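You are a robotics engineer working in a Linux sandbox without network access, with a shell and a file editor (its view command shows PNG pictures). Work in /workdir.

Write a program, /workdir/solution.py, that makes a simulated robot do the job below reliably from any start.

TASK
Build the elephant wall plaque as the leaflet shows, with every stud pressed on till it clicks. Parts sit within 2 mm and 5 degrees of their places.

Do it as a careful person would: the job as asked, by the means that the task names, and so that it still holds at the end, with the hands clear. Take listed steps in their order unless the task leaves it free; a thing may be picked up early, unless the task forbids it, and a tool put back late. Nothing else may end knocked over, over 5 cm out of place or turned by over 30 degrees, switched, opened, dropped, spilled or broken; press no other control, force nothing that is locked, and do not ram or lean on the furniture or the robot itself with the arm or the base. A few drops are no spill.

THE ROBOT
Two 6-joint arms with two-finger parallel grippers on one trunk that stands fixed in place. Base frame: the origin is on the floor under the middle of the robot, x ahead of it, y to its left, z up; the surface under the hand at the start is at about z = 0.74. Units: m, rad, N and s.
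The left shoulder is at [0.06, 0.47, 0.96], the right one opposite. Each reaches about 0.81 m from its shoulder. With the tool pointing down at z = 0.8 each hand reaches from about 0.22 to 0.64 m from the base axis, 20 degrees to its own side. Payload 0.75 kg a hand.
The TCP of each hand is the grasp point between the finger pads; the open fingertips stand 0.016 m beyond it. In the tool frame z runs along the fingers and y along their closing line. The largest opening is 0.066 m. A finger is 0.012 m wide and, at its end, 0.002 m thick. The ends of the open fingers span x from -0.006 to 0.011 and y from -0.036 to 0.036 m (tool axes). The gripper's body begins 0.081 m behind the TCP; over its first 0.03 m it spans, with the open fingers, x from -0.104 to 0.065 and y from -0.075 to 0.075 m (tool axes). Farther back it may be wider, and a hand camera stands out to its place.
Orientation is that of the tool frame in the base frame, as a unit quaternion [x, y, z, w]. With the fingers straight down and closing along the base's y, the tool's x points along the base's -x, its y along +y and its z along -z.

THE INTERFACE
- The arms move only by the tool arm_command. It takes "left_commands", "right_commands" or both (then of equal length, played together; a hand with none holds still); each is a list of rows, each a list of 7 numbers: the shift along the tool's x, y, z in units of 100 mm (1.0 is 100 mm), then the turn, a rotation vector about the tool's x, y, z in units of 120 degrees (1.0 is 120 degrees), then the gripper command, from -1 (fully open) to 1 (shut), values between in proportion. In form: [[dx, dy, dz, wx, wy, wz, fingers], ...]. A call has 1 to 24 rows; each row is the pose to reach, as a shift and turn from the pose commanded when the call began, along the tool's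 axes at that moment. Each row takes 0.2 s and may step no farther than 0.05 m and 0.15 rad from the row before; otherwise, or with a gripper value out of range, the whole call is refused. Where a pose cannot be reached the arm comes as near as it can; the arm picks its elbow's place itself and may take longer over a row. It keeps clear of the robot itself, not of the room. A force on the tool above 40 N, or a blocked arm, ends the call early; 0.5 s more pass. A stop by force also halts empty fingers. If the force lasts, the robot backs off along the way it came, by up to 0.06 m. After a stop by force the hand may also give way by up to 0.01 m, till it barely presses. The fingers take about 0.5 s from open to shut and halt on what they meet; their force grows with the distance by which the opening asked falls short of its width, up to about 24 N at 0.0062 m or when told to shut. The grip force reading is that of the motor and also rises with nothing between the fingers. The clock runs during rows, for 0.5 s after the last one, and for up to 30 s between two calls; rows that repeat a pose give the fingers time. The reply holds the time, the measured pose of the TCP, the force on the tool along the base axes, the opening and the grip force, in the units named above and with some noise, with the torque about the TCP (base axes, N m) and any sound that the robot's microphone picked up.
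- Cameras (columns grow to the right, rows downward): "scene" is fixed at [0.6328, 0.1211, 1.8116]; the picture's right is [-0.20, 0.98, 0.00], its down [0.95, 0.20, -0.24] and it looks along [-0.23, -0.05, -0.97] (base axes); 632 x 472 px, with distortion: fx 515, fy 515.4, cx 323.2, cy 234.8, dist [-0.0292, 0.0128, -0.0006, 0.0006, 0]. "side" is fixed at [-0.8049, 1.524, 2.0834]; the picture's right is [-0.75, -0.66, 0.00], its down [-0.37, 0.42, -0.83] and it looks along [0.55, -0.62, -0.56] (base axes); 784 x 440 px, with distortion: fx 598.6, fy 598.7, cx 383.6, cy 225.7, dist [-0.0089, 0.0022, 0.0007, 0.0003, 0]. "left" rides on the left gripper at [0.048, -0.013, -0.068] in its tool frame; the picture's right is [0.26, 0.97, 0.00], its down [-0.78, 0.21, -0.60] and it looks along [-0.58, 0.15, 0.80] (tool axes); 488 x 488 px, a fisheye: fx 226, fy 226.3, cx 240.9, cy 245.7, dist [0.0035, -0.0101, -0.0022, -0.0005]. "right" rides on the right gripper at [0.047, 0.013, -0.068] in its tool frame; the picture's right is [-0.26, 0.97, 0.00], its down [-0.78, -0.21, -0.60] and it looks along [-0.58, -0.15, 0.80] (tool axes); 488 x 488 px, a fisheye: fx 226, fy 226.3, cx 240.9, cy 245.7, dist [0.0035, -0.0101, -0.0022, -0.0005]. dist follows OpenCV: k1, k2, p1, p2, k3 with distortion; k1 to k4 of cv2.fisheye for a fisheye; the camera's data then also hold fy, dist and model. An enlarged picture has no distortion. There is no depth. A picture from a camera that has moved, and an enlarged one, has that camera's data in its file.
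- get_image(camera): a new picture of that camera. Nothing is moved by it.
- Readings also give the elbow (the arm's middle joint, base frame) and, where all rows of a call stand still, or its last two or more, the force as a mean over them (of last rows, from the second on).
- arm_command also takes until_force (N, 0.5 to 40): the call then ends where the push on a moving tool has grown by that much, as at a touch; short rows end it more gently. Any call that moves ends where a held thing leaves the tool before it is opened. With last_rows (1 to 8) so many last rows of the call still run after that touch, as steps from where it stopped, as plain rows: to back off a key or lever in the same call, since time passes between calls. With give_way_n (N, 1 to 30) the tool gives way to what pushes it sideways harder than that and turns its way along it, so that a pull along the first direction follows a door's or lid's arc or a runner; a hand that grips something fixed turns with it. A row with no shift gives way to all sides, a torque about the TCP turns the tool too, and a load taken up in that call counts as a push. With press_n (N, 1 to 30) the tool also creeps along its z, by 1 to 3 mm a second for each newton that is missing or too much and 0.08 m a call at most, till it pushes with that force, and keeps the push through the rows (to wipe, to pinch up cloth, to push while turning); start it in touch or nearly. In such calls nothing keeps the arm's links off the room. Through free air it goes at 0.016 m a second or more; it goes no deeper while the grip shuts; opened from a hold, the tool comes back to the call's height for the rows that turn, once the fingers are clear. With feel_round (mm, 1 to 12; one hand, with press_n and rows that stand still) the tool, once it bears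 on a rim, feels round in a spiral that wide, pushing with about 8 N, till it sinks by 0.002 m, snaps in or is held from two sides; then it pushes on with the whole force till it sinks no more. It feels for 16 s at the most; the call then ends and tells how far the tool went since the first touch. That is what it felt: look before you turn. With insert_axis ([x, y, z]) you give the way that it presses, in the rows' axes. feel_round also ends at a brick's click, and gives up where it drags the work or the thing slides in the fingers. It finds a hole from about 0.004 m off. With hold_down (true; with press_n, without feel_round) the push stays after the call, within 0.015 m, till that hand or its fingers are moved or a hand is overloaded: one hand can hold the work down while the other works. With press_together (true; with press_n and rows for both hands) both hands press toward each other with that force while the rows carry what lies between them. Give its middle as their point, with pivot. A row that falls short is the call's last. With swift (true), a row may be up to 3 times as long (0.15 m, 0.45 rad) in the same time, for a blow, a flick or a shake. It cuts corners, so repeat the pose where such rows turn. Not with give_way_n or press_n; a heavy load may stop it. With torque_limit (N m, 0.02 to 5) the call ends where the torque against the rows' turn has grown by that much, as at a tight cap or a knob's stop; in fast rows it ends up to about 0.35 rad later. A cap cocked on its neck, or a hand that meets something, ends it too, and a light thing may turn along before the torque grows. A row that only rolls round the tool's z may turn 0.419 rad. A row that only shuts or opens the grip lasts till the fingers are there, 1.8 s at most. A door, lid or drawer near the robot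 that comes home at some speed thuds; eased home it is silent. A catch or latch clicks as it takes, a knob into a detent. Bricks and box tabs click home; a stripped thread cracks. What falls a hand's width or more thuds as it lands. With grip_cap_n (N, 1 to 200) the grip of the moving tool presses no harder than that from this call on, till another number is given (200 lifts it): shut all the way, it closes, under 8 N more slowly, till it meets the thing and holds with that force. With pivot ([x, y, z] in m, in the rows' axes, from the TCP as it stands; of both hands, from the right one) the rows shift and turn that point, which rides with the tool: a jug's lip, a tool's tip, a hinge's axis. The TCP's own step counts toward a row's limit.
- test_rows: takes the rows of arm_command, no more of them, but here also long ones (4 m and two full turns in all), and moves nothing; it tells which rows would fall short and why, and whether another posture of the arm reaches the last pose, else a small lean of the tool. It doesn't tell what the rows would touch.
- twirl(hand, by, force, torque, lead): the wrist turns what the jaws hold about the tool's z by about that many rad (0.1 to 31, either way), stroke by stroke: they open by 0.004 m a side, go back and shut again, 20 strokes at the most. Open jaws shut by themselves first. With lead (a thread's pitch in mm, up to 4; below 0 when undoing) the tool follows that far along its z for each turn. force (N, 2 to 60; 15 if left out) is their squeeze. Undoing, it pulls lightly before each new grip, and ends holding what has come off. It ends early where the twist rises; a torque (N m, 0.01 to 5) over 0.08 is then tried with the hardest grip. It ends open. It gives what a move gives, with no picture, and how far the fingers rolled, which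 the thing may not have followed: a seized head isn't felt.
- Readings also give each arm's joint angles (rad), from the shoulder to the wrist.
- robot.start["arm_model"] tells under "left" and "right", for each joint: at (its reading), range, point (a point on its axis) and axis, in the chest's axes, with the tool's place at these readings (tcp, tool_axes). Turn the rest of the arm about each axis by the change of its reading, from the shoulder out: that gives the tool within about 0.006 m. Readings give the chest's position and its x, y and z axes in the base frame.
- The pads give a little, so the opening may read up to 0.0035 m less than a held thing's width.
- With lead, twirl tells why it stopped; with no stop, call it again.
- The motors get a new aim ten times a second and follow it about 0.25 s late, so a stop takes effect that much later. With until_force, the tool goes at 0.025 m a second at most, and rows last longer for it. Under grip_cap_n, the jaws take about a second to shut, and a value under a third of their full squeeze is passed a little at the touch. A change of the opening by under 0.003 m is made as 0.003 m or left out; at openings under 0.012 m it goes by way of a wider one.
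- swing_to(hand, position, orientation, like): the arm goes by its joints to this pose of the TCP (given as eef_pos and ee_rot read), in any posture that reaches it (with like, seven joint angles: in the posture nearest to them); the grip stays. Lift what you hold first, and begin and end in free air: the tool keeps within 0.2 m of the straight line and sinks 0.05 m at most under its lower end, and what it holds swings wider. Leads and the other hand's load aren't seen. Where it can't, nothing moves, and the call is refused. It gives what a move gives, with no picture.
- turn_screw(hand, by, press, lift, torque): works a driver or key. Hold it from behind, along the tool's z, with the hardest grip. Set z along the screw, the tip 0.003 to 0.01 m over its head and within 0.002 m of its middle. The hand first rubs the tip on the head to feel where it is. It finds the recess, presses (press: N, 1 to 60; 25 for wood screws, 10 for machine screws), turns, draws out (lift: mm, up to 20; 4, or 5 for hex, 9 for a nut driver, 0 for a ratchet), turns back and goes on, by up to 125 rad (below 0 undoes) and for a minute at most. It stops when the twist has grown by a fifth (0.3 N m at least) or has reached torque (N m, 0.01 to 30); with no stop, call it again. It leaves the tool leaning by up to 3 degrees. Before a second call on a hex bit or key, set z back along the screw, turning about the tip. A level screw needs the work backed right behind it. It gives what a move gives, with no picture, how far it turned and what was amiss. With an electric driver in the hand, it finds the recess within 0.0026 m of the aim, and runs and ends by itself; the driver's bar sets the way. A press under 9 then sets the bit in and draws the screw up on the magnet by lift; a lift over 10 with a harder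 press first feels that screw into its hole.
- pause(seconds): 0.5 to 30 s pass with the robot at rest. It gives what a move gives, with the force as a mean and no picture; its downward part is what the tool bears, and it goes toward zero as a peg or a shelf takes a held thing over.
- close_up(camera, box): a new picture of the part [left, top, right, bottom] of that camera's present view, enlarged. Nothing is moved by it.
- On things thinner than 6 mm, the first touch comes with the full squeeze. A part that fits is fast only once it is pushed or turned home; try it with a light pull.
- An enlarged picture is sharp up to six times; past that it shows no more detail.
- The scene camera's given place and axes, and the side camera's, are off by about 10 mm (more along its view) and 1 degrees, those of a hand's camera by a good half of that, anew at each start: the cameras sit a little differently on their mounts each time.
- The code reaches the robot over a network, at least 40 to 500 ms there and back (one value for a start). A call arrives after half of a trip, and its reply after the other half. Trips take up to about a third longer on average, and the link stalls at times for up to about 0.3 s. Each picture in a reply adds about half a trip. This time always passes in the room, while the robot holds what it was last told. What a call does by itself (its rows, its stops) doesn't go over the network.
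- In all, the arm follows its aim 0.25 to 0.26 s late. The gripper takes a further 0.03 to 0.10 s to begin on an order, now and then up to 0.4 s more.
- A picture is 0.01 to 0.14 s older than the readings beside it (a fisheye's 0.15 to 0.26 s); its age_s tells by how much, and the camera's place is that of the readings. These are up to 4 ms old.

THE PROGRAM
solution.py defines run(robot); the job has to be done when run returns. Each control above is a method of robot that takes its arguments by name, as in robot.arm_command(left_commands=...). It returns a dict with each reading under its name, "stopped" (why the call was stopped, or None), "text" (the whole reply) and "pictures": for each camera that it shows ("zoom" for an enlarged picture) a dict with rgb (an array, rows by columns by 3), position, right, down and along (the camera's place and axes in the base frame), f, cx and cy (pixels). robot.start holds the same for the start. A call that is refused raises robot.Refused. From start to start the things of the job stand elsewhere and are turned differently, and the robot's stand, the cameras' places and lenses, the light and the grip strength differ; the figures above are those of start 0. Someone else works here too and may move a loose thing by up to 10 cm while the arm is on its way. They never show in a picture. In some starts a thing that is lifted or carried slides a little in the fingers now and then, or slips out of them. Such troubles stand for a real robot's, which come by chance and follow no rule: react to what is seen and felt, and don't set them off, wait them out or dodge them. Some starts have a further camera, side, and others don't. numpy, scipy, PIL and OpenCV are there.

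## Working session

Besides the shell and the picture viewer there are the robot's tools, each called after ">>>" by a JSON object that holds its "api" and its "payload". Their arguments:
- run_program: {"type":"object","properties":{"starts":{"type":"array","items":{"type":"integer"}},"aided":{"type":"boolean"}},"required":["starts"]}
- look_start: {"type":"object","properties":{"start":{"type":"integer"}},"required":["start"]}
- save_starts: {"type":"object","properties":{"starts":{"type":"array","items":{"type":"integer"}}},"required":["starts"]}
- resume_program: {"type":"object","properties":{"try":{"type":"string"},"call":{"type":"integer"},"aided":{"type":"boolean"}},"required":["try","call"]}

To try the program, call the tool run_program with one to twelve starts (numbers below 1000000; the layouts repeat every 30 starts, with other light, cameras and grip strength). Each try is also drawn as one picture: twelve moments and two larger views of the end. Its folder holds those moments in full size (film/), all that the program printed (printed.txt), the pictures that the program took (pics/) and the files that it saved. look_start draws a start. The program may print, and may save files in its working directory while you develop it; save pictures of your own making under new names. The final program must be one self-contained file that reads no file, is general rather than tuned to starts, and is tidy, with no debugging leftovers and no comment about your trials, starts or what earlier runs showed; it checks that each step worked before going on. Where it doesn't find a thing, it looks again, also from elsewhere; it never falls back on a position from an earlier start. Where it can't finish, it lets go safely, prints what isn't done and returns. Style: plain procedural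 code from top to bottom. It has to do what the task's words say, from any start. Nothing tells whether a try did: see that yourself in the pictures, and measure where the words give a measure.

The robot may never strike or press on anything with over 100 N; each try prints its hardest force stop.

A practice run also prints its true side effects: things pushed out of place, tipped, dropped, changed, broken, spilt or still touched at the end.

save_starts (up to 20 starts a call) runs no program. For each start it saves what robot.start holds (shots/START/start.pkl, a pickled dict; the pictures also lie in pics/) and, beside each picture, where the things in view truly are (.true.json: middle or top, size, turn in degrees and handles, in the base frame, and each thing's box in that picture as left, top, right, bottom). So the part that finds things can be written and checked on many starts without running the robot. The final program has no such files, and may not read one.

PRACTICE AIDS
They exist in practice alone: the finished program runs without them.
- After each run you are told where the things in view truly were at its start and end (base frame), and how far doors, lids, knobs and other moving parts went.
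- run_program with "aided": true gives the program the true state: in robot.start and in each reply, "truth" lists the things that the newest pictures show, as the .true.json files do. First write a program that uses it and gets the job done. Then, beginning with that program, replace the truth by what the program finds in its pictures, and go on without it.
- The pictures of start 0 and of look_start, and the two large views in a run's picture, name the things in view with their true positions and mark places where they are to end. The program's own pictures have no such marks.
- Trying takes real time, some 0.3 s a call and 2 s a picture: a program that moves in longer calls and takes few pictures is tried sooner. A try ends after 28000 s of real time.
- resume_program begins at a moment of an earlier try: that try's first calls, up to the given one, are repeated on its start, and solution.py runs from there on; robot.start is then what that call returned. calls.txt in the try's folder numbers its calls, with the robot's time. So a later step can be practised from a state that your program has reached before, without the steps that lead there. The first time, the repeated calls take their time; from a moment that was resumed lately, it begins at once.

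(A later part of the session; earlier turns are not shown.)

```bash
cd /workdir; cat src/s7_work.py src/s9_run.py
```

```text
# ---------------------------------------------------------------- finding things again

def look_at(robot, point, arms, shun=None):
    """Brings one of these arms' cameras over a point, turned away from the pose shun.  Returns that arm."""
    poses, costs = [], []
    for yaw in np.radians(np.arange(0, 360, 30)):
        for lean in (-0.35, 0, 0.35):
            for slant in (0.25, 0.55):
                turn, ray = leaning((0, 0, 0), yaw, lean)[:3, :3], np.array([-np.sin(slant), 0, np.cos(slant)])
                poses.append(pose(turn, point - turn @ ([48, 0, -68] + 220 * ray)))
                costs.append(20 * (1 + (turn @ ray)[2]) + 2 * slant + (0 if shun is None else 4 * turn[:, 1] @ shun[:3, 1]))
    poses = np.array(poses)
    costs = np.array([costs + reach_costs(arm, poses, 0.3) for arm in arms])
    which, best = np.unravel_index(costs.argmin(), costs.shape)
    take_turn(robot, arms[which])
    travel(robot, arms[which], drawn_in(arms[which]["true"], poses[best]))
    return arms[which]


def forget(*things):
    WORK["loose"] = [other for other in WORK["loose"] if not any(other is thing for thing in things)]


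def look_round(robot, point):
    """Looks anew at the things round a point, and from a second side if any are missing."""
    forget(*[thing for thing in WORK["loose"] if norm(thing["T"][:2, 3] - point[:2]) < 60])
    point, shun = np.r_[point[:2], WORK["plaque"][2, 3]], None
    for _ in range(2):
        if any(lacking(kind) for kind in KIT):
            arm = look_at(robot, point, list(ARMS.values()), shun)
            grip(robot, arm, 66)
            search(robot, arm, [kind for kind in KIT if lacking(kind)], point, 190)
            shun = tool(arm)
    dbg("look round", point, " ".join("%s%.2f" % (t["kind"][:3], t["merit"]) for t in WORK["loose"]))  #D


def refind_plaque(robot, arm):
    """Measures the plaque from high above, wherever it has got to."""
    shun = None
    for _ in range(3):
        look_at(robot, WORK["plaque"][:3, 3], [arm], shun)
        picture, shun = shoot(robot, arm), tool(arm)
        found = seek_plaque(picture, WORK["plaque"][2, 3])
        if found is not None:
            yaw = yaw_of(inv(WORK["plaque"]) @ found)
            WORK["plaque"] = WORK["plaque"] @ flat(*(inv(WORK["plaque"]) @ found)[:2, 3], 0, np.arctan(np.tan(yaw)))
        if watch_plaque(picture):
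            return
    raise RuntimeError("the plaque isn't to be seen")


def choose(robot, kind):
    """The loose thing of this kind to take next.  If none is known, the table is searched."""
    for x, strips in ((420, (200, 340, 480)), (560, (120, 270, 420)), (300, (0, 170, 340)), (480, (0, 270, 560))):
        for arm in ARMS.values():
            if not any(thing["kind"] == kind for thing in WORK["loose"]):
                grip(robot, arm, 66)
                survey(robot, arm, strips, x)
    things = [thing for thing in WORK["loose"] if thing["kind"] == kind]
    if not things:
        raise RuntimeError(f"no {kind} is to be seen")
    return max(things, key=lambda thing: thing["merit"] + on_plaque(thing))


def on_plaque(thing):
    return (np.abs(carry(inv(WORK["plaque"]), thing["T"][:3, 3])[:2]) < KIT["plaque"]["line"].max(0)).all()


# ---------------------------------------------------------------- handling

LYING = (6, 6, 2, 0.01, 0.01, 0.15)         # how far a thing may be from where it was seen before
HELD = (4, 4, 2, 0.08, 0.08, 0.12)          # how far it may have shifted in the fingers
PLACED = (1.5, 1.5, 6, 0.06, 0.06, 0.04)    # how far it may be from its seat on the pins


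def room_for(T, width, thing):
    """How much wider than a thing the fingers may open with the tool at T."""
    return 2 * np.clip(elbow_room(T[None], np.array([width]), obstacles(thing))[0] - 1.5, 2, 9)


def pick_up(robot, arm, thing, index):
    """Takes a loose thing by one of its grasps and lifts it."""
    kind = thing["kind"]
    grasp, width = grasps(kind)[0][index], grasps(kind)[1][index]
    take_turn(robot, arm)
    arm["opening"] = min(66, width + room_for(thing["T"] @ grasp, width, thing))
    travel(robot, arm, raised(thing["T"] @ grasp, 38))
    for height in (16, 0):
        seen = measure(robot, arm, shoot(robot, arm), kind, thing["T"], LYING)
        if seen is None:
            forget(thing)
            WORK["doubt"] = thing["T"][:3, 3]
            raise RuntimeError(f"the {kind} isn't where it was")
        thing["T"] = seen
        if height:
            move(robot, arm, raised(seen @ grasp, height))
    failed = FAILED.setdefault((kind, arm["hand"]), np.zeros(len(grasps(kind)[1])))
    alike = norm(grasps(kind)[0][:, :2, 3] - grasp[:2, 3], axis=1) / 8 + 3 * (1 - np.abs(grasps(kind)[0][:, :2, 1] @ grasp[:2, 1])) < 1
    failed += 2 * alike
    WORK["doubt"] = thing["T"][:3, 3]
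    left = sink(robot, arm, thing["T"] @ grasp, TIP, [9], 1.5)
    if left > 3:
        raise RuntimeError(f"the fingers don't get down beside the {kind}")
    grip(robot, arm, 0)
    dbg("picked", kind, "left %.1f" % left, "width %.1f/%.1f" % (arm["width"], width))  #D
    if not -4.5 < arm["width"] - width < 3:
        grip(robot, arm, width + 10)
        raise RuntimeError(f"the fingers have missed the {kind}")
    arm["load"], arm["thing"] = inv(tool(arm)) @ thing["T"], thing
    WORK["doubt"] = None
    move(robot, arm, raised(tool(arm), 30))
    watch_load(robot, arm, shoot(robot, arm))


def watch_load(robot, arm, picture):
    """Measures how the held thing sits in the fingers."""
    kind = arm["thing"]["kind"]
    seen = measure(robot, arm, picture, kind, tool(arm) @ arm["load"], HELD) if arm["width"] > 6 else None
    if seen is None:
        raise RuntimeError(f"the {kind} has slipped")
    arm["load"] = inv(tool(arm)) @ seen


def easiest(arm, places):
    """Of several places on the plaque for the held thing, the easiest one for the hand."""
    poses = WORK["plaque"] @ np.array(places) @ inv(arm["load"])
    costs = reach_costs(arm, poses, 1)
    near = np.argsort(costs)[:60]
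    room = np.array([elbow_room(poses[[k]], np.array([arm["width"]]), obstacles(arm["thing"]))[0] for k in near])
    roll = np.array([posture(arm["true"], poses[k])[5] for k in near])
    costs = costs[near] + (np.maximum(10 - room, 0) / 3) ** 2 + 0.1 * roll ** 2
    return places[near[costs.argmin()]], costs.min()


def line_up(robot, arm, place, spread):
    """Looks at the plaque and at the held thing.  Returns the tool's pose that puts the thing at its place."""
    picture = shoot(robot, arm)
    if not watch_plaque(picture, spread) and spread > 2:
        here = tool(arm)
        refind_plaque(robot, arm)
        travel(robot, arm, here)
        picture = shoot(robot, arm)
    watch_load(robot, arm, picture)
    return WORK["plaque"] @ place @ inv(arm["load"])


def let_go(robot, arm, height=32):
    """Opens the fingers a little and lifts them clear."""
    thing = arm["thing"]
    thing["T"] = tool(arm) @ arm["load"]
    grip(robot, arm, arm["width"] + 1 + min(9, room_for(tool(arm), arm["width"] + 1, thing)))
    arm["load"] = arm["thing"] = None
    move(robot, arm, raised(tool(arm), height))


def lay_down(robot, arm, places):
    """Lays the held thing on the plaque, to be taken up anew."""
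    thing, place = arm["thing"], easiest(arm, places)[0]
    goal = WORK["plaque"] @ place @ inv(arm["load"])
    travel(robot, arm, raised(goal, 45))
    picture = shoot(robot, arm)
    watch_plaque(picture, 2)
    seen = measure(robot, arm, picture, thing["kind"], tool(arm) @ arm["load"], HELD)
    if seen is not None:
        arm["load"] = inv(tool(arm)) @ seen
    goal = WORK["plaque"] @ place @ inv(arm["load"])
    move(robot, arm, raised(goal, 14))
    sink(robot, arm, goal, arm["load"][:3, 3], [1], 2.5)
    ease(robot, arm)
    let_go(robot, arm)
    thing["T"] = WORK["plaque"] @ flat(*(inv(WORK["plaque"]) @ thing["T"])[:2, 3], place[2, 3], yaw_of(inv(WORK["plaque"]) @ thing["T"]))


def hole_heights(kind, T, place):
    """How far each hole of a thing at T is above its seat, and how far off its pin."""
    holes = lifted(KIT[kind]["holes"], -KIT[kind]["thick"])
    misses = carry(inv(WORK["plaque"]) @ T, holes) - carry(place, holes)
    return misses[:, 2], norm(misses[:, :2], axis=1)


def put_on(robot, arm, place, pins):
    """Lowers the held thing over its pins, a part to its seat and a stud till it grips."""
    kind = arm["thing"]["kind"]
    model, foot = KIT[kind], place[2, 3] - KIT[kind]["thick"]
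    gates = np.array([PINS[pin][2] - foot for pin in pins])
    lead = lifted(np.average(model["holes"], 0, gates ** 4), -model["thick"])
    enough = 1.5 if "marks" in model else 4.6
    travel(robot, arm, raised(WORK["plaque"] @ place @ inv(arm["load"]), max(gates.max() + 14, 55 - foot)))
    goal, height = line_up(robot, arm, place, 4), gates.max() + 6
    for offset in ((0, 0), (0, 0), (0.8, 0), (-0.5, 0.7), (-0.5, -0.7), (0, 0)):
        if not np.isfinite(reach_costs(arm, drawn_in(arm["true"], goal)[None], 1)[0]) or stretch(arm["true"], goal) > STRETCH + 5:
            raise RuntimeError(f"the {kind} sits too badly in the fingers")
        for _ in range(3):
            move(robot, arm, raised(goal, height))
            goal = line_up(robot, arm, place, 1)
            turn = gap(tool(arm), goal)[3:]
            dbg("lined up", deg(inv(WORK["plaque"] @ place) @ tool(arm) @ arm["load"]))  #D
            if "radius" in model or (norm(turn[:2]) < 0.025 and abs(turn[2]) * np.ptp(model["holes"], axis=0).max() < 0.8):
                break
        left = sink(robot, arm, flat(*offset) @ goal, carry(arm["load"], lead), list(gates), 0.6)
        if left < enough:
            return
        ease(robot, arm)
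        goal = line_up(robot, arm, place, 1.5)
        heights = hole_heights(kind, tool(arm) @ arm["load"], place)[0]
        dbg("STUCK", heights, deg(inv(WORK["plaque"] @ place) @ tool(arm) @ arm["load"]))  #D
        if heights.max() < enough + 1 or (heights < gates - 3).all():
            return
        height = heights.max() + 4
    raise RuntimeError(f"the {kind} doesn't go on its pins")


def push_on(robot, arm, thing, near, force, depth):
    """Pushes a thing down with the shut fingertips, as near to a point of its top as there is room."""
    model, turn = KIT[thing["kind"]], tool(arm)[:3, :3]
    spots = np.zeros((1, 3))
    if "marks" in model:
        spots = lifted(np.mgrid[-90:90:3, -40:40:3].reshape(2, -1).T)
        spots = spots[[cv2.pointPolygonTest(model["edge"].astype(np.float32), tuple(spot[:2]), True) > 4.5 for spot in spots]]
    spots = carry(thing["T"], spots)
    lowest = TIP + [6.5 if turn[2, 0] < 0 else -4, 0, 0] * np.array(min(1, 8 * abs(turn[2, 0])))
    poses = np.array([pose(turn, spot - turn @ lowest) for spot in spots])
    room = elbow_room(poses, np.zeros(len(poses)), obstacles(thing))
    goal = poses[np.argmin(norm(spots - near, axis=1) + 10 * np.maximum(2.5 - room, 0))]
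    grip(robot, arm, 0)
    move(robot, arm, raised(goal, 30), raised(goal, 10))
    sink(robot, arm, goal, lowest, [1], 1.2)
    press(robot, arm, force, depth)
    move(robot, arm, raised(tool(arm), 35))
    grip(robot, arm, 50)


def make_sure(robot, arm, thing, place, pins, clicks):
    """Checks that a thing sits at its place and that a stud has clicked, and pushes it down if not."""
    kind = thing["kind"]
    is_stud = "radius" in KIT[kind]
    gates = np.array([PINS[pin][2] for pin in pins]) - place[2, 3] + KIT[kind]["thick"]
    for attempt in range(5):
        picture = shoot(robot, arm)
        watch_plaque(picture, 2)
        seen = measure(robot, arm, picture, kind, WORK["plaque"] @ place, PLACED)
        if seen is None or attempt:
            seen = measure(robot, arm, picture, kind, thing["T"], PLACED) if seen is None else seen
        if seen is None:
            break
        thing["T"] = seen
        heights, misses = hole_heights(kind, seen, place)
        dbg("CHECK", kind, heights, misses, WORK["clicks"] - clicks)  #D
        if misses.max() > 2 + 0.1 * heights.max():
            break
        if (WORK["clicks"] > clicks or (attempt > 1 and heights.max() < 1)) if is_stud else heights.max() < 1.6:
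            return
        if (heights > gates - 1).any():
            return_loose = True
            break
        near = np.average(KIT[kind]["holes"], 0, np.maximum(heights, 0.1) ** 2)
        push_on(robot, arm, thing, carry(seen, lifted(near)), 30 if is_stud else 14, heights.max() + 2)
    if is_stud and WORK["clicks"] > clicks:
        return
    raise RuntimeError(f"the {kind} doesn't sit at its place")


def advance(robot, kind, place, pins):
    """Takes a thing one leg of its way.  Says whether it now sits at its place."""
    thing = choose(robot, kind)
    cost, arm, index, end = plan(thing, place)
    dbg("PLAN", kind, arm["hand"], "%.1f" % cost, np.degrees(LEANS[index % len(LEANS)]), "final" if end is place else deg(end), "at", grasps(kind)[0][index][:2, 3].round(), "%.0f" % np.degrees(yaw_of(grasps(kind)[0][index])))  #D
    if not np.isfinite(cost):
        WORK["doubt"] = thing["T"][:3, 3]
        raise RuntimeError(f"no hand can bring the {kind} to its place")
    pick_up(robot, arm, thing, index)
    FAILED.clear()
    if end is not place:
        lay_down(robot, arm, turns_of(kind, end))
        return False
    place, clicks = easiest(arm, turns_of(kind, place))[0], WORK["clicks"]
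    put_on(robot, arm, place, pins)
    if "radius" in KIT[kind] and WORK["clicks"] == clicks:
        press(robot, arm, 27, 6)
    else:
        ease(robot, arm)
    let_go(robot, arm)
    make_sure(robot, arm, thing, place, pins, clicks)
    forget(thing)
    WORK["fitted"].append((kind, place))
    return True


def clear_up(robot):
    """After a trouble: empties the hands, lifts them, and looks again where things may have changed."""
    for arm in ARMS.values():
        ease(robot, arm)
        if arm["thing"] is not None and arm["width"] > 6:
            lay_down(robot, arm, resting_places(arm["thing"]["kind"], obstacles(arm["thing"])))
        elif arm["thing"] is not None:
            WORK["doubt"] = (tool(arm) @ arm["load"])[:3, 3]
            forget(arm["thing"])
            arm["load"] = arm["thing"] = None
        low = WORK["plaque"][2, 3] + 62 - carry(tool(arm), TIP)[2]
        if low > 5:
            move(robot, arm, raised(tool(arm), low))
    point, WORK["doubt"] = WORK["doubt"], None
    if point is not None:
        look_round(robot, point)


def draw_nearer(robot):
    """Slides the plaque a little toward the robot, by one of its middle pins."""
    pin, (poses, widths, own) = flat(*PINS["front back"]), grasps("pin")
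    costs = np.array([own + reach_costs(arm, WORK["plaque"] @ pin @ poses, 1) for arm in ARMS.values()])
    which, index = np.unravel_index(costs.argmin(), costs.shape)
    arm, grasp = list(ARMS.values())[which], pin @ poses[index]
    take_turn(robot, arm)
    arm["opening"] = 24
    travel(robot, arm, raised(WORK["plaque"] @ grasp, 45))
    if not watch_plaque(shoot(robot, arm)):
        refind_plaque(robot, arm)
        travel(robot, arm, raised(WORK["plaque"] @ grasp, 45))
    move(robot, arm, raised(WORK["plaque"] @ grasp, 22))
    if sink(robot, arm, WORK["plaque"] @ grasp, TIP, [15], 1.5) < 4:
        grip(robot, arm, 0)
        start = tool(arm)
        for _ in range(24):
            miss = gap(tool(arm), flat(x=-38) @ start)[:3]
            TRACE.append(str(miss.round()))  #D
            if miss[0] > -2 or nudge(robot, arm, np.clip(0.7 * miss, -4, 4))["stopped"]:
                break
        dbg("drag", " ".join(TRACE)); TRACE.clear()  #D
        ease(robot, arm)
        WORK["plaque"] = flat(*gap(start, tool(arm))[:2]) @ WORK["plaque"]
        grip(robot, arm, 24)
    move(robot, arm, raised(tool(arm), 45))
    refind_plaque(robot, arm)


# ---------------------------------------------------------------- the job

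def get_ready(robot):
    """Finds the plaque, learns the arms' errors on it and finds the things in the trays."""
    WORK["plaque"] = find_plaque(robot)
    for arm in ARMS.values():
        calibrate(robot, arm)
        survey(robot, arm, (200, 340, 480))
    if WORK["plaque"][0, 3] > 455:
        draw_nearer(robot)


def build(robot):
    """Works through the leaflet.  Stops at a step that fails in all its tries."""
    for kind, layers, pins in STEPS[len(WORK["fitted"]):]:
        snapshot()  #D
        troubled = False
        for _ in range(14):
            try:
                if troubled:
                    clear_up(robot)
                    troubled = False
                if advance(robot, kind, place_of(kind, layers, pins), pins):
                    break
            except (RuntimeError, robot.Refused) as trouble:
                print(f"Trying again: {trouble}.")
                dbg("TROUBLE", trouble)  #D
                troubled = True
        else:
            return


def run(robot):
    set_up(robot)
    try:
        get_ready(robot)
        build(robot)
    except (RuntimeError, robot.Refused) as trouble:
        print(f"Giving up: {trouble}.")
    try:
        clear_up(robot)
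        for arm in ARMS.values():
            park(robot, arm)
    except (RuntimeError, robot.Refused) as trouble:
        print(f"The hands couldn't be drawn back: {trouble}.")
    missing = [kind for kind, _, _ in STEPS[len(WORK["fitted"]):]]
    print("Not fitted: " + ", ".join(missing) + "." if missing else "The plaque is built.")
```

```bash
cd /workdir; cat dev/dbg.py dev/full.py dev/mk.sh dev/mkr.sh dev/util.py dev/show.py dev/x3.py; ls dev; ls runs/021_start0 | head; wc runs/021_start*/dbg.txt
```

```text
# ---- debugging aids (stripped from the final build)
import pickle, time, resource
np.set_printoptions(precision=2, suppress=True, linewidth=200)
TRACE, LOG, DBG, SNAPS, RECENT, BEGUN = [], [], [], {}, [], time.time()
LIMIT = 2400
def dbg(*a):
    DBG.append("[%d] " % len(LOG) + " ".join(str(x) for x in a))
def slim(p):
    return {k: v for k, v in p.items() if isinstance(k, str) and k != "rgb"}
class Spy:
    def __init__(s, robot): s.robot = robot; s.start = robot.start; s.Refused = robot.Refused
    def __getattr__(s, name):
        def f(**k):
            if time.time() - BEGUN > LIMIT: raise KeyboardInterrupt("time limit")
            r = getattr(s.robot, name)(**k)
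            LOG.append({"name": name, "args": k, "reply": {a: b for a, b in r.items() if a not in ("pictures", "text")}, "pics": dict(r.get("pictures") or {}),
                        "plaque": WORK["plaque"], "q": {h: (a["q"], a.get("aim")) for h, a in ARMS.items()}})
            if LOG[-1]["pics"]: RECENT.append(LOG[-1])
            while len(RECENT) > 4:
                e = RECENT.pop(0); e["pics"] = {c: slim(p) for c, p in e["pics"].items()}
            if len(LOG) % 50 == 0:
                dbg("TIME %.0f cpu %.0f mem %d" % (time.time() - BEGUN, time.process_time(), resource.getrusage(0).ru_maxrss // 1024))
                open("dbg.txt", "w").write("\n".join(DBG) + "\n")
            return r
        return f
def dump(robot):
    for e in RECENT: e["pics"] = {c: slim(p) for c, p in e["pics"].items()}
    arms = {h: dict(a, lens=slim(a["lens"])) for h, a in ARMS.items()}
    dbg("TIME %.0f cpu %.0f mem %d" % (time.time() - BEGUN, time.process_time(), resource.getrusage(0).ru_maxrss // 1024))
    pickle.dump({"log": LOG, "arms": arms, "work": WORK, "snaps": SNAPS}, open("log.pkl", "wb"))
    open("dbg.txt", "w").write("\n".join(DBG) + "\n")
def deg(T):
    v = untwist(T); v[3:] = np.degrees(v[3:]); return v.round(1)
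def snapshot():
    SNAPS[len(LOG)] = pickle.dumps(({h: dict(a, lens=slim(a["lens"])) for h, a in ARMS.items()}, WORK))
def restore(text):
    import base64
    arms, work = pickle.loads(base64.b64decode(text)); ARMS.update(arms); WORK.update(work)
    for m in KIT.values():
        if "marks" in m: prepare(m)
job = run
def run(robot):
    robot = Spy(robot)
    try:
        job(robot)
    except BaseException as e:
        import traceback; print(traceback.format_exc()[-400:])
    finally:
        dump(robot)
#!/bin/sh
# mk.sh exp.py : experiment on top of src (without s9)
cd /workdir; cat src/s[0-9]*.py dev/dbg.py dev/$1 > solution.py; python -m py_compile solution.py
#!/bin/sh
# mkr.sh exp.py run call : experiment resumed from a snapshot
cd /workdir; cat src/s[0-9]*.py dev/dbg.py > solution.py
python - <<F >> solution.py
import pickle,base64
print("SNAP = %r" % base64.b64encode(pickle.load(open("runs/$2/log.pkl","rb"))["snaps"][$3]).decode())
F
cat dev/$1 >> solution.py; python -m py_compile solution.py
import json,pickle,sys,os,time,glob
import numpy as np
for f in sorted(glob.glob('/workdir/src/s[0-9]*.py'))+['/workdir/dev/dbg.py']: exec(compile(open(f).read(),f,'exec'))
np.set_printoptions(precision=2, suppress=True, linewidth=200)
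def deg6(T):
    v=untwist(T); v[3:]=np.degrees(v[3:]); return v
def overlay(p,items,scale=1):
    im=cv2.resize(p['rgb'][:,:,::-1],None,fx=scale,fy=scale,interpolation=cv2.INTER_CUBIC)
    for model,fit in items:
        T=inv(p['pose'])@fit['T']
        if 'sites' in model and not fit.get('outline'): S=model['sites']
        else:
            eye,rims,n=inv(T)[:3,3],model['rims'],model['outward']; S=rims[(((rims-eye)*eye[2]/(eye[2]-rims[...,2:]))*n).sum(-1).argmax(0),np.arange(len(n))]
        uv=(project(p,carry(T,S))+.5)*scale-.5; g=np.zeros(len(uv),bool); g[[i for i in fit.get('good',[]) if i<len(g)]]=True
        for q,ok in zip(uv,g): cv2.circle(im,tuple(np.round(q*16).astype(int)),12,(0,255,0) if ok else (255,0,0),-1,cv2.LINE_AA,4)
    return im
def grid(ims,n=3,size=None):
    if size: ims=[cv2.resize(i,(size,size),interpolation=cv2.INTER_AREA) for i in ims]
    ims=list(ims)+[np.zeros_like(ims[0])]*(-len(ims)%n); cv2.imwrite('/tmp/a.png',np.vstack([np.hstack(ims[i:i+n]) for i in range(0,len(ims),n)]))
def last(k=1): return sorted(glob.glob('/workdir/runs/*'))[-k]
def truth(s):
    th={}
    for f in glob.glob(f'/workdir/shots/{s}/pics/*.true.json'):
        for t in json.load(open(f))['things']: th[(t['name'],tuple(t['centre']))]=t
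    return list(th.values())
def loadlog(d):
    d='/workdir/runs/'+os.path.basename(d)
    D=pickle.load(open(d+'/log.pkl','rb')); ARMS.update(D['arms']); WORK.update(D['work']); SNAPS.update(D.get('snaps',{}))
    if 'sites' not in KIT['plaque']: [prepare(m) for m in KIT.values() if 'marks' in m]
    files=sorted((f for f in glob.glob(d+'/pics/*.png') if not os.path.basename(f).startswith('000_')),key=lambda f:int(os.path.basename(f).split('_')[0]))
    for f,e in zip(files,[e for e in D['log'] if e['pics']]): e['file']=f
    return D['log']
def pic(e):
    c,p=list(e['pics'].items())[0]; p=dict(p)
    p['rgb']=cv2.imdecode(p['png'],1) if 'png' in p else cv2.imread(e['file'])[:,:,::-1].copy()
    return p
from util import *
# show.py run calls [n]: pictures of these calls (a-b,c,...) with fits
S=int(os.environ.get("S",400)); ims=[]
args=sys.argv[1:]; n=int(args.pop()) if len(args)%2 else 3
for run,calls in zip(args[::2],args[1::2]):
    L=loadlog(run); want=[i for c in calls.split(',') for i in range(int(c.split('-')[0]),int(c.split('-')[-1])+1)]
    for i in want:
        e=L[i-1] if i<=len(L) else None
        if e and e['pics']:
            p=pic(e); items=[]
            if 'fit' in p and not os.environ.get('RAW'): items=[(KIT[p['fit'][0]],p['fit'][1])]
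            im=overlay(p,items); im=cv2.resize(im,(S,S),interpolation=cv2.INTER_AREA); cv2.putText(im,str(i),(5,20),0,.7,(0,255,255),2); ims.append(im)
grid(ims,n)
def run(robot):
    robot = Spy(robot)
    try:
        restore(SNAP)
        thing = max((t for t in WORK["loose"] if t["kind"] == "yellow stud"), key=lambda t: t["merit"])
        arm = ARMS["right"]; let_go(robot, arm, thing)
        kind, layers, pins = STEPS[10]; place = place_of(kind, layers, pins)
        cost, arm, index, end = plan(thing, place)
        dbg("PLAN", kind, arm["hand"], "%.1f" % cost, np.degrees(LEANS[index % len(LEANS)]), end is place)
        pick_up(robot, arm, thing, index)
        to = best_turn(arm, thing, end)
        left = bring(robot, arm, thing, to, pins)
        WORK["to"] = to; snapshot()
        def state(tag, r):
            dbg(tag, deg(inv(WORK["plaque"] @ to) @ tool(arm) @ arm["load"]), r["left_ft_force"], r["text"][:300].replace("\n", " | "))
        for k in range(10):
            r = nudge(robot, arm, np.array([0, 0, -4.0])); r = play(robot, arm, [arm["aim"]] * 2); state("push", LOG[-2]["reply"])
            if k % 3 == 2:
                p = shoot(robot, arm); watch_plaque(p, 1); watch_load(robot, arm, p, thing)
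        print(r["text"]); print(r.keys())
    except Exception as e:
        import traceback; print(traceback.format_exc()[-600:])
    finally:
        dump(robot)
TZ.pkl
T_scene0.pkl
ba.pkl
c1.py
c2.py
c3.py
c4.py
cam.py
d1.py
d2.py
d3.py
dbg.py
e1.py
e2.py
e3.py
e4.py
e5.py
e6.py
e7.py
e8.py
e9.py
explib.py
f1.py
f2.py
f3.py
full.py
g1.py
k1.py
k2.py
k3.pkl
k3.py
k4.py
k5.pkl
k5.py
k6.py
l1.py
l10.py
l2.py
l3.py
l4.py
l5.py
l6.py
l7.py
l8.py
l9.py
m1.py
m2.py
m3.py
m4.py
mk.sh
mkr.sh
mont.py
p1.py
pins.pkl
r1.py
r2.py
show.py
studs.pkl
t1.py
t2.py
t3.py
t4.py
t5.py
t6.py
t7.py
t8.py
util.py
v1.py
x1.py
x2.py
x3.py
xlib.py
calls.txt
dbg.txt
film
film.png
log.pkl
pics
printed.txt
solution.py
   475   6482  35430 runs/021_start0/dbg.txt
   784   9784  53768 runs/021_start13/dbg.txt
   596   7554  41095 runs/021_start2/dbg.txt
  1855  23820 130293 total
```

```bash
cd /workdir; grep -n "TIME\|TROUBLE\|STOPPED\|drag" runs/021_start2/dbg.txt | cut -c1-220
```

```text
7:[50] TIME 58 cpu 16 mem 307
23:[100] TIME 98 cpu 24 mem 309
40:[150] TIME 131 cpu 27 mem 309
61:[200] TIME 161 cpu 28 mem 309
63:[207] TROUBLE the fingers don't get down beside the leg
81:[250] TIME 192 cpu 29 mem 309
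102:[300] TIME 224 cpu 30 mem 309
123:[350] TIME 258 cpu 31 mem 309
145:[400] TIME 300 cpu 32 mem 309
164:[450] TIME 339 cpu 34 mem 309
184:[500] TIME 388 cpu 35 mem 309
206:[550] TIME 441 cpu 36 mem 309
242:[599] TROUBLE the yellow stud doesn't go on its pins
243:[600] TIME 487 cpu 37 mem 309
259:[650] TIME 548 cpu 38 mem 309
281:[700] TIME 610 cpu 39 mem 309
294:[750] TIME 710 cpu 39 mem 309
308:[800] TIME 785 cpu 40 mem 309
311:[816] TROUBLE the yellow stud doesn't sit at its place
326:[850] TIME 858 cpu 41 mem 309
349:[900] TIME 913 cpu 42 mem 309
371:[950] TIME 963 cpu 43 mem 309
391:[1000] TIME 1019 cpu 45 mem 309
413:[1050] TIME 1063 cpu 46 mem 309
417:[1054] TROUBLE the mirror stud has slipped
432:[1100] TIME 1101 cpu 47 mem 309
450:[1150] TIME 1177 cpu 48 mem 309
452:[1150] TROUBLE the mirror stud isn't where it was
459:[1177] TROUBLE the fingers have missed the mirror stud
463:[1189] TROUBLE the mirror stud isn't where it was
466:[1200] TIME 1210 cpu 49 mem 309
482:[1250] TIME 1271 cpu 50 mem 309
494:[1300] TIME 1353 cpu 50 mem 309
506:[1342] TROUBLE the mirror stud doesn't sit at its place
508:[1350] TIME 1420 cpu 51 mem 309
528:[1400] TIME 1479 cpu 52 mem 309
550:[1450] TIME 1553 cpu 53 mem 309
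572:[1500] TIME 1625 cpu 56 mem 309
592:[1550] TIME 1694 cpu 57 mem 309
596:[1555] TIME 1698 cpu 57 mem 309
```

```bash
cd /workdir; sed -n 205,420p runs/021_start2/dbg.txt | grep -v TIME | cut -c1-260
```

```text
[549] STUCK [12.68] [-4.7 -0.3 12.7 -0.2  0.4 -0.2]
[551] plaque 389 0.58 [ 0.2  0.2 -0.2 -0.  -0.  -0. ] sd [0.15 0.1  0.12]
[552] measure yellow stud outline 71 0.74 [ 0.1 -0.3  0.4  0.2 -2.5  0. ]
[552] lined up [-4.7  1.1 19.5 -0.  -1.5  0.2]
[553] sink 19.5/4.5 21.7/2.9
[555] plaque 373 0.56 [ 0.   0.  -0.2 -0.  -0.   0. ] sd [0.18 0.14 0.14]
[556] measure yellow stud outline 60 0.62 [-0.2  0.2 -0.9 -0.   3.4  0. ]
[556] STUCK [26.27] [-0.6  3.3 26.3  0.4  1.1  0.1]
[558] plaque 523 0.63 [-0.3 -0.3  0.4 -0.   0.  -0. ] sd [0.11 0.11 0.09]
[559] measure yellow stud outline 74 0.77 [ 0.1 -0.1  0.5 -0.2 -2.7  0. ]
[559] lined up [ 0.2  1.2 43.8  0.3 -3.3 -0.1]
[561] sink 43.8/1.8 44.4/4.9 40.0/3.7
[563] plaque 509 0.63 [-0.3 -0.5 -0.1 -0.   0.   0.1] sd [0.13 0.13 0.1 ]
[564] measure yellow stud outline 73 0.76 [ 0.   0.1  0.1  0.1 -0.4 -0. ]
[564] STUCK [42.96] [-1.   2.5 42.9  0.7 -4.3  0.1]
[566] plaque 526 0.61 [ 0.3  0.6  0.  -0.  -0.  -0.1] sd [0.12 0.11 0.1 ]
[567] measure yellow stud outline 68 0.71 [-0.  -0.1 -0.1  0.   0.8 -0. ]
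[567] lined up [-1.7  4.4 58.   0.2  0.2  0.3]
[581] sink 58.1/4.0 53.3/3.8 48.1/4.4 42.4/3.6 35.9/1.9 28.9/0.7 22.7/1.0 14.4/0.8 8.4/1.4 8.0/1.2 8.0/1.1 7.0/0.6 6.9/0.5 6.8/0.4 6.7/0.4
[583] plaque 373 0.57 [ 0.4 -0.2 -0.2 -0.   0.   0.2] sd [0.17 0.1  0.15]
[584] measure yellow stud outline 59 0.61 [-0.1  0.2 -1.  -0.5  2.2  0. ]
[584] STUCK [11.08] [-2.2 -1.2 11.1 -0.4  3.  -0.2]
[586] plaque 375 0.55 [ 0.  -0.1  0.1 -0.  -0.  -0. ] sd [0.16 0.14 0.13]
[587] measure yellow stud outline 61 0.64 [-0.  -0.  -0.1  0.1  0.5  0. ]
[587] lined up [-1.6  2.2 29.4  0.3  0.4  0.3]
[589] sink 29.4/2.3 29.8/5.1 26.2/3.1
[591] plaque 388 0.56 [-0.1  0.1  0.  -0.  -0.   0. ] sd [0.18 0.14 0.13]
[592] measure yellow stud outline 60 0.62 [-0.   0.  -0.   0.2 -0.3 -0. ]
[592] STUCK [31.12] [-0.9  1.8 31.1  0.9 -0.7  0.8]
[594] plaque 489 0.62 [-0.2  0.2  0.2  0.   0.  -0.1] sd [0.11 0.11 0.1 ]
[595] measure yellow stud outline 61 0.64 [ 0.1  0.1  0.1 -0.1  0.1  0. ]
[595] lined up [-2.  -1.2 37.3 -0.1  0.7 -0.2]
[596] sink 37.3/2.5 40.5/3.0
[598] plaque 510 0.62 [ 0.1 -0.1 -0.  -0.   0.   0. ] sd [0.12 0.13 0.1 ]
[599] measure yellow stud outline 66 0.69 [-0.1 -0.3  1.1  0.7  1.4 -0. ]
[599] STUCK [45.32] [-0.1  2.1 45.3  0.9  1.7 -0.2]
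[599] TROUBLE the yellow stud doesn't go on its pins
[604] plaque 321 0.32 [-0.3 -0.3  0.4  0.   0.  -0. ] sd [0.08 0.17 0.23]
[605] measure yellow stud outline 60 0.62 [ 0.   0.2 -1.6 -0.6 -0.4  0. ]
[610] sink 19.4/1.7 12.5/0.2 5.8/0.4 2.8/0.3 0.1/0.1
[614] PLAN yellow stud left 0.5 -17.0 final at [-5.  0.] -0
[619] measure yellow stud outline 88 0.92 [-0.6 -0.6 -0.6 -0.1  0.1  0. ]
[622] measure yellow stud outline 88 0.92 [ 0.5  0.2  0.8 -0.1  0.2 -0. ]
[626] sink 17.0/0.6 10.1/1.4 5.3/1.4 1.5/1.4 -1.1/1.4
[627] picked yellow stud left -1.1 width 19.5/20.0
[630] measure yellow stud outline 62 0.65 [-0.2 -0.9  1.6  1.6  0.6  0. ]
[632] plaque 405 0.61 [ 0.1  0.5 -0.7  0.  -0.  -0.1] sd [0.21 0.1  0.2 ]
[633] measure yellow stud outline 68 0.71 [-0.1  0.   0.4 -4.5  4.2 -0. ]
[635] plaque 362 0.53 [ 0.   0.2 -0.  -0.  -0.  -0. ] sd [0.13 0.06 0.15]
[636] measure yellow stud outline 60 0.62 [ 0.1  0.   0.5 -1.8 -1.  -0. ]
[636] lined up [ 0.7  2.1 14.7 -1.6 -0.8 -0. ]
[649] sink 14.7/2.0 9.1/1.3 9.2/1.3 9.2/1.3 9.1/1.3 9.1/1.2 8.9/1.3 8.9/1.3 8.3/1.5 1.7/1.7 1.6/1.6 1.4/1.6 1.5/1.7 1.5/1.5
[650] press -0.1/30N
[654] plaque 451 0.62 [ 0.7 -0.2  0.3 -0.   0.   0. ] sd [0.16 0.07 0.16]
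[655] measure yellow stud outline 96 1.00 [-0.2 -0.2  2.7 -0.6 -0.   0. ]
[655] CHECK yellow stud [2.67] [0.33] 0
[662] sink 10.5/1.2 2.6/1.4 2.4/1.5 2.2/1.4 1.1/1.2 0.0/1.7
[666] HEARD snap
[666] press -1.1/6N -1.3/11N -1.4/15N -2.7/17N
[670] plaque 655 0.84 [-0.1  0.2 -0.1  0.   0.  -0. ] sd [0.15 0.06 0.11]
[671] measure yellow stud outline 96 1.00 [-0.2 -0.2  1.9 -0.3  0.2 -0. ]
[671] CHECK yellow stud [1.93] [0.38] 1
[671] PLAN yellow stud right 0.4 -17.0 final at [ 0. -5.] 90
[675] measure yellow stud outline 92 0.96 [ 1.6  1.3  3.7 -0.1  0.1 -0. ]
[678] measure yellow stud outline 89 0.93 [ 0.1  0.2  0.2 -0.2  0.2 -0. ]
[681] sink 18.6/0.5 11.0/1.0 6.6/1.0 -0.4/1.2
[682] picked yellow stud left -0.4 width 19.9/20.0
[685] measure yellow stud outline 64 0.67 [-0.5  0.3  1.2 -0.1  3.  -0. ]
[687] plaque 586 0.69 [ 0.  -0.   0.1  0.1 -0.1  0.1] sd [0.17 0.06 0.11]
[688] measure yellow stud outline 57 0.59 [-0.   0.1  0.6 -5.2  5.4  0. ]
[690] plaque 530 0.63 [-0.2  0.1 -0.1 -0.  -0.   0. ] sd [0.12 0.05 0.1 ]
[691] measure yellow stud outline 58 0.60 [-0.  -0.2 -0.1  5.1 -4.1 -0.1]
[691] lined up [-2.7  1.5 16.8  5.1 -4.   0.6]
[700] sink 16.9/3.1 10.4/4.2 8.9/1.7 8.5/1.6 8.1/0.4 4.3/0.3 3.1/0.7 2.0/1.4 1.8/1.5 0.6/2.0
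[705] press -0.4/19N -0.5/21N -0.6/22N -0.8/27N -0.8/30N
[709] plaque 695 0.71 [-0.8  0.1  0.  -0.  -0.  -0. ] sd [0.15 0.05 0.09]
[710] measure yellow stud outline 96 1.00 [ 0.3 -0.2  2.7 -2.1  1.1  0. ]
[710] CHECK yellow stud [2.73] [0.64] 0
[716] sink 13.2/2.5 6.5/2.3 3.3/1.9 2.6/1.1 -0.3/0.9
[726] press -0.7/5N -1.1/8N -1.3/12N -1.9/13N -2.1/16N -2.3/18N -2.6/18N -2.9/20N -3.1/22N -6.4/18N
[730] plaque 762 0.76 [-0.1  0.4  0.2 -0.   0.  -0. ] sd [0.14 0.06 0.09]
[731] measure yellow stud outline 86 0.90 [ 0.1 -0.3  3.3 -3.5  0.4  0. ]
[731] CHECK yellow stud [3.28] [0.95] 0
[738] sink 13.6/2.3 5.3/2.4 3.1/1.8 1.9/1.9 1.7/0.9 -1.6/1.9
[748] press -0.1/6N -0.4/10N -0.6/11N -1.5/12N -1.5/14N -1.8/16N -2.0/17N -2.4/19N -5.3/15N -5.4/19N
[752] plaque 739 0.74 [-0.  -0.1 -0.1 -0.   0.   0. ] sd [0.15 0.06 0.09]
[753] measure yellow stud outline 95 0.99 [-0.1  0.2  3.2 -1.2  0.6 -0. ]
[753] CHECK yellow stud [3.24] [0.22] 0
[758] sink 9.5/4.0 2.9/4.8 1.3/3.2 -0.9/2.9
[768] press -0.4/5N -1.0/8N -1.1/9N -1.1/12N -1.8/13N -2.0/15N -2.5/16N -2.8/18N -3.0/19N -5.6/15N
[772] plaque 744 0.75 [-0.3  0.1  0.1 -0.  -0.  -0. ] sd [0.15 0.05 0.09]
[773] measure yellow stud outline 77 0.80 [-0.  -0.4  2.8 -0.5  0.8  0. ]
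[773] CHECK yellow stud [2.78] [0.57] 0
[781] sink 10.4/2.5 4.6/2.2 2.8/1.9 2.4/2.0 1.9/1.7 1.2/1.3 0.2/1.2
[791] press -1.4/3N -1.6/6N -1.8/10N -2.2/12N -2.3/14N -2.9/17N -3.1/18N -3.3/19N -3.6/21N -6.1/16N
[795] plaque 729 0.73 [ 0.1  0.1 -0.4 -0.  -0.  -0. ] sd [0.15 0.06 0.09]
[796] measure yellow stud outline 47 0.49 [-0.2 -0.2  3.2 -0.3  0.4  0. ]
[796] CHECK yellow stud [3.24] [0.43] 0
[800] sink 9.6/4.2 0.9/4.3 -1.1/4.6
[813] press -0.3/8N -0.2/11N -0.7/13N -0.8/11N -1.3/14N -1.6/14N -1.9/13N -2.1/14N -3.5/12N -4.5/13N -4.8/15N -5.2/19N -5.5/21N
[816] TROUBLE the yellow stud doesn't sit at its place
[818] PLAN yellow stud left 0.0 0.0 final at [ 0. -2.] 90
[822] measure yellow stud outline 84 0.88 [-0.4  0.9 -0.7  0.  -0.2 -0. ]
[825] measure yellow stud outline 81 0.84 [-0.1 -0.1 -0.2  0.1 -0.1  0. ]
[828] sink 15.9/0.7 11.9/0.6 6.8/0.2 -0.8/0.3
[829] picked yellow stud left -0.8 width 19.5/20.0
[832] measure yellow stud outline 60 0.62 [ 0.2  0.2  1.  -1.2 -0.5 -0. ]
[834] plaque 530 0.65 [-0.7 -0.9  0.1  0.1  0.1 -0.3] sd [0.12 0.05 0.13]
[835] measure yellow stud outline 62 0.65 [-0.   0.3  0.  -0.1  0.   0. ]
[837] plaque 396 0.55 [ 0.2  0.   0.1  0.   0.  -0. ] sd [0.13 0.05 0.12]
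[838] measure yellow stud outline 64 0.67 [ 0.   0.  -0.   1.7 -2.1 -0. ]
[838] lined up [ 1.2 -0.  11.8  1.9 -2.1  0. ]
[845] sink 11.8/1.6 9.8/0.9 8.9/0.4 6.7/0.3 3.0/0.4 2.9/0.2 2.5/0.6 0.9/1.3
[847] HEARD snap
[847] press -1.7/18N -2.4/21N
[851] plaque 459 0.61 [ 0.2 -0.1  0.1  0.  -0.   0.1] sd [0.12 0.05 0.13]
[852] measure yellow stud outline 88 0.92 [ 0.1  0.3  1.3 -0.4 -0.2 -0. ]
[852] CHECK yellow stud [1.34] [0.27] 1
[852] PLAN yellow stud right 0.1 -9.0 final at [ 0. -4.] 90
[856] measure yellow stud outline 94 0.98 [ 1.3 -0.5  2.5 -0.2  0.1  0. ]
[859] measure yellow stud outline 81 0.84 [ 0.1  0.3  0.  -0.3  0.1  0. ]
[863] sink 15.3/2.6 11.4/2.0 11.0/0.8 6.4/0.7 -0.6/0.7
[864] picked yellow stud left -0.6 width 19.9/20.0
[867] measure yellow stud outline 65 0.68 [1.  0.5 1.7 0.3 1.8 0. ]
[870] plaque 523 0.52 [-0.2  0.1 -0.3  0.   0.   0.1] sd [0.09 0.1  0.16]
[871] measure yellow stud outline 44 0.46 [ 0.4  1.   2.1  5.5 -1.6  0. ]
[873] plaque 510 0.51 [-0.1  0.   0.2  0.  -0.   0. ] sd [0.07 0.08 0.11]
[874] measure yellow stud outline 65 0.68 [-0.3 -0.5 -0.8 -4.9  4.1 -0.1]
[874] lined up [ 2.6 -0.5 10.  -5.   3.9  0.1]
[881] sink 10.0/2.3 10.0/2.1 9.1/0.9 9.2/0.7 9.4/0.6 6.5/0.4 6.4/0.5 6.1/0.5
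[883] plaque 510 0.50 [ 0.1 -0.2 -0.1  0.  -0.  -0. ] sd [0.07 0.08 0.12]
[884] measure yellow stud outline 65 0.68 [0.1 0.1 0.2 0.6 0.3 0. ]
[884] STUCK [6.18] [ 0.7  1.4  6.1 -5.   4.4 -0.2]
[886] plaque 511 0.51 [-0.1  0.  -0.   0.   0.   0. ] sd [0.07 0.09 0.11]
[887] measure yellow stud outline 63 0.66 [-0.  -0.1 -0.  -0.4  0.6 -0. ]
[887] lined up [ 2.9  1.   9.4 -0.1  0.5 -0.2]
[895] sink 9.4/3.0 9.5/2.1 9.3/1.7 9.2/1.5 7.7/0.6 4.7/0.9 3.7/1.0 3.5/0.9 3.2/1.1
[901] press -1.0/15N -2.0/17N -2.1/21N -2.2/23N -2.2/26N -2.3/28N
[905] plaque 563 0.56 [-0.4  0.5 -0.1  0.   0.  -0. ] sd [0.08 0.09 0.11]
[906] measure yellow stud outline 86 0.90 [ 0.4 -0.3  2.6 -0.5  0.3  0. ]
[906] CHECK yellow stud [2.55] [0.48] 0
[910] sink 9.4/2.4 4.0/1.1 -0.4/0.9
[914] HEARD snap
[914] press -0.7/8N -0.7/10N -0.9/13N -1.7/16N
[918] plaque 745 0.74 [-0.1 -0.1  0.1 -0.   0.  -0. ] sd [0.08 0.07 0.1 ]
[919] measure yellow stud outline 87 0.91 [ 0.3  0.1  1.5 -0.2  0.2  0. ]
[919] CHECK yellow stud [1.54] [0.22] 1
[919] PLAN yellow stud right 0.0 0.0 final at [ 0. -2.] 90
[923] measure yellow stud outline 96 1.00 [ 1.4 -0.1  1.8 -0.2  0.1 -0. ]
[926] measure yellow stud outline 79 0.82 [ 0.1  0.2 -0.3 -0.1  0.   0. ]
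[932] sink 14.6/2.4 10.8/3.0 9.8/3.5 8.4/2.3 8.1/1.1 5.8/1.4 -0.7/0.7
[933] picked yellow stud left -0.7 width 19.5/20.0
[936] measure yellow stud outline 64 0.67 [-0.1 -0.   1.1  0.1  2.9 -0. ]
[939] plaque 529 0.53 [-0.2  0.7  0.  -0.  -0.1 -0. ] sd [0.07 0.1  0.22]
[940] measure yellow stud outline 44 0.46 [-0.1  0.1 -0.3  1.4  1.  -0. ]
[942] plaque 464 0.46 [ 0.1 -0.3  0.   0.   0.   0. ] sd [0.06 0.09 0.14]
[943] measure yellow stud outline 58 0.60 [ 0.1  0.6  0.9 -2.1 -0.7  0. ]
[943] lined up [ 2.3 -0.1 14.2 -2.2 -0.8  0.1]
[953] sink 14.2/2.5 7.9/1.9 7.0/0.9 6.8/0.7 6.1/0.6 3.0/0.5 2.1/0.2 2.0/0.5 1.7/0.8 1.5/1.1 0.5/1.6
[957] press -0.8/17N -1.0/22N -1.1/27N -1.2/29N
[961] plaque 525 0.52 [-0.6  0.1  0.3 -0.   0.  -0. ] sd [0.07 0.09 0.16]
[962] measure yellow stud outline 83 0.86 [ 0.1  0.2  2.6 -0.6  0.5  0. ]
[962] CHECK yellow stud [2.58] [0.07] 0
[967] sink 10.5/3.9 2.9/1.7 2.5/0.6 0.3/0.5
[972] HEARD snap
[972] press -1.4/6N -1.6/12N -1.8/16N -1.7/19N -2.8/21N
[976] plaque 518 0.52 [-0.2  0.4 -0.2 -0.   0.  -0. ] sd [0.07 0.11 0.18]
[977] measure yellow stud outline 88 0.92 [ 0.2  0.2  1.5 -0.6  0.4  0. ]
[977] CHECK yellow stud [1.49] [0.15] 1
[977] PLAN mirror stud right 3.3 -9.0 [ 58.7 -29.3  20.6   0.    0.    0. ] at [ 0. -4.] 90
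[981] measure mirror stud outline 95 0.99 [ 1.4 -0.3  2.1  0.5 -0.2 -0. ]
[984] measure mirror stud outline 96 1.00 [ 0.1  0.1  0.3  0.6 -0.2  0. ]
[988] sink 16.1/1.6 11.7/1.9 10.7/0.8 5.7/0.6 -1.0/0.9
[989] picked mirror stud left -1.0 width 14.8/15.8
[992] measure mirror stud outline 84 0.88 [-0.7  0.1  1.2  0.7 -0.1 -0. ]
[995] plaque 598 0.58 [ 0.5 -0.5 -0.3  0.   0.   0.1] sd [0.07 0.11 0.12]
[996] measure mirror stud outline 61 0.64 [-0.1  0.  -0.1  0.1  0.3  0. ]
[1000] sink 14.8/1.9 8.3/2.1 2.6/1.1 0.6/0.4
[1003] PLAN mirror stud left 0.1 -9.0 final at [ 3. -2.] 150
[1008] measure mirror stud outline 74 0.77 [ 0.5 -0.2 -0.2 -0.1 -0.1  0. ]
[1011] measure mirror stud outline 65 0.68 [ 0.1  0.   0.  -0.1 -0.1  0. ]
[1015] sink 16.0/1.2 12.3/1.2 5.6/1.6 2.2/3.0 -0.2/2.4
[1016] picked mirror stud left -0.2 width 15.2/15.8
[1019] measure mirror stud outline 67 0.70 [1.1 2.  1.3 0.2 1.5 0. ]
[1022] plaque 510 0.49 [-0.2  1.1 -0.2 -0.  -0.1  0. ] sd [0.06 0.14 0.16]
[1023] measure mirror stud outline 67 0.70 [ 0.  -0.1  0.1 -0.1  0.2  0. ]
[1025] plaque 444 0.49 [-0.  -0.2 -0.   0.  -0.   0. ] sd [0.05 0.11 0.11]
[1026] measure mirror stud outline 61 0.64 [ 0.2 -0.  -0.6 -0.2  0.8  0. ]
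[1026] lined up [-0.4  1.3 11.1 -0.1  1.2 -0.2]
[1032] sink 11.1/1.4 8.2/0.5 5.0/0.8 1.5/0.9 1.3/1.0 1.1/1.3 0.6/1.4
[1034] HEARD snap
[1034] press -0.6/17N -1.7/20N
[1038] plaque 509 0.49 [ 0.3  0.2  0.3 -0.  -0.  -0. ] sd [0.06 0.12 0.13]
[1039] measure mirror stud outline 64 0.67 [ 0.3 -0.   1.   0.8  2.   0. ]
[1039] CHECK mirror stud [1.03] [0.15] 1
[1039] PLAN mirror stud right 2.7 -25.0 final at [-2.  7.] -75
[1044] measure mirror stud outline 69 0.72 [-0.5  0.8  3.5  0.1  0.   0. ]
[1047] measure mirror stud outline 69 0.72 [-0.1 -0.4 -0.1  0.   0.   0. ]
[1050] sink 15.5/0.6 11.6/0.8 6.4/1.7 0.2/1.4
[1051] picked mirror stud left 0.2 width 14.4/15.8
[1054] measure mirror stud outline 21 0.22 [ 1.9 -0.1 -0.   2.6 -1.4  0. ]
[1054] TROUBLE the mirror stud has slipped
[1058] plaque 577 0.80 [-0.4 -0.4 -0.1 -0.  -0.  -0. ] sd [0.07 0.07 0.23]
[1059] measure mirror stud outline 71 0.74 [ 1.9  0.2 -2.1  0.4 -6.4 -0. ]
[1063] sink 13.5/1.2 6.5/0.7 3.1/1.1 -0.3/1.8
```

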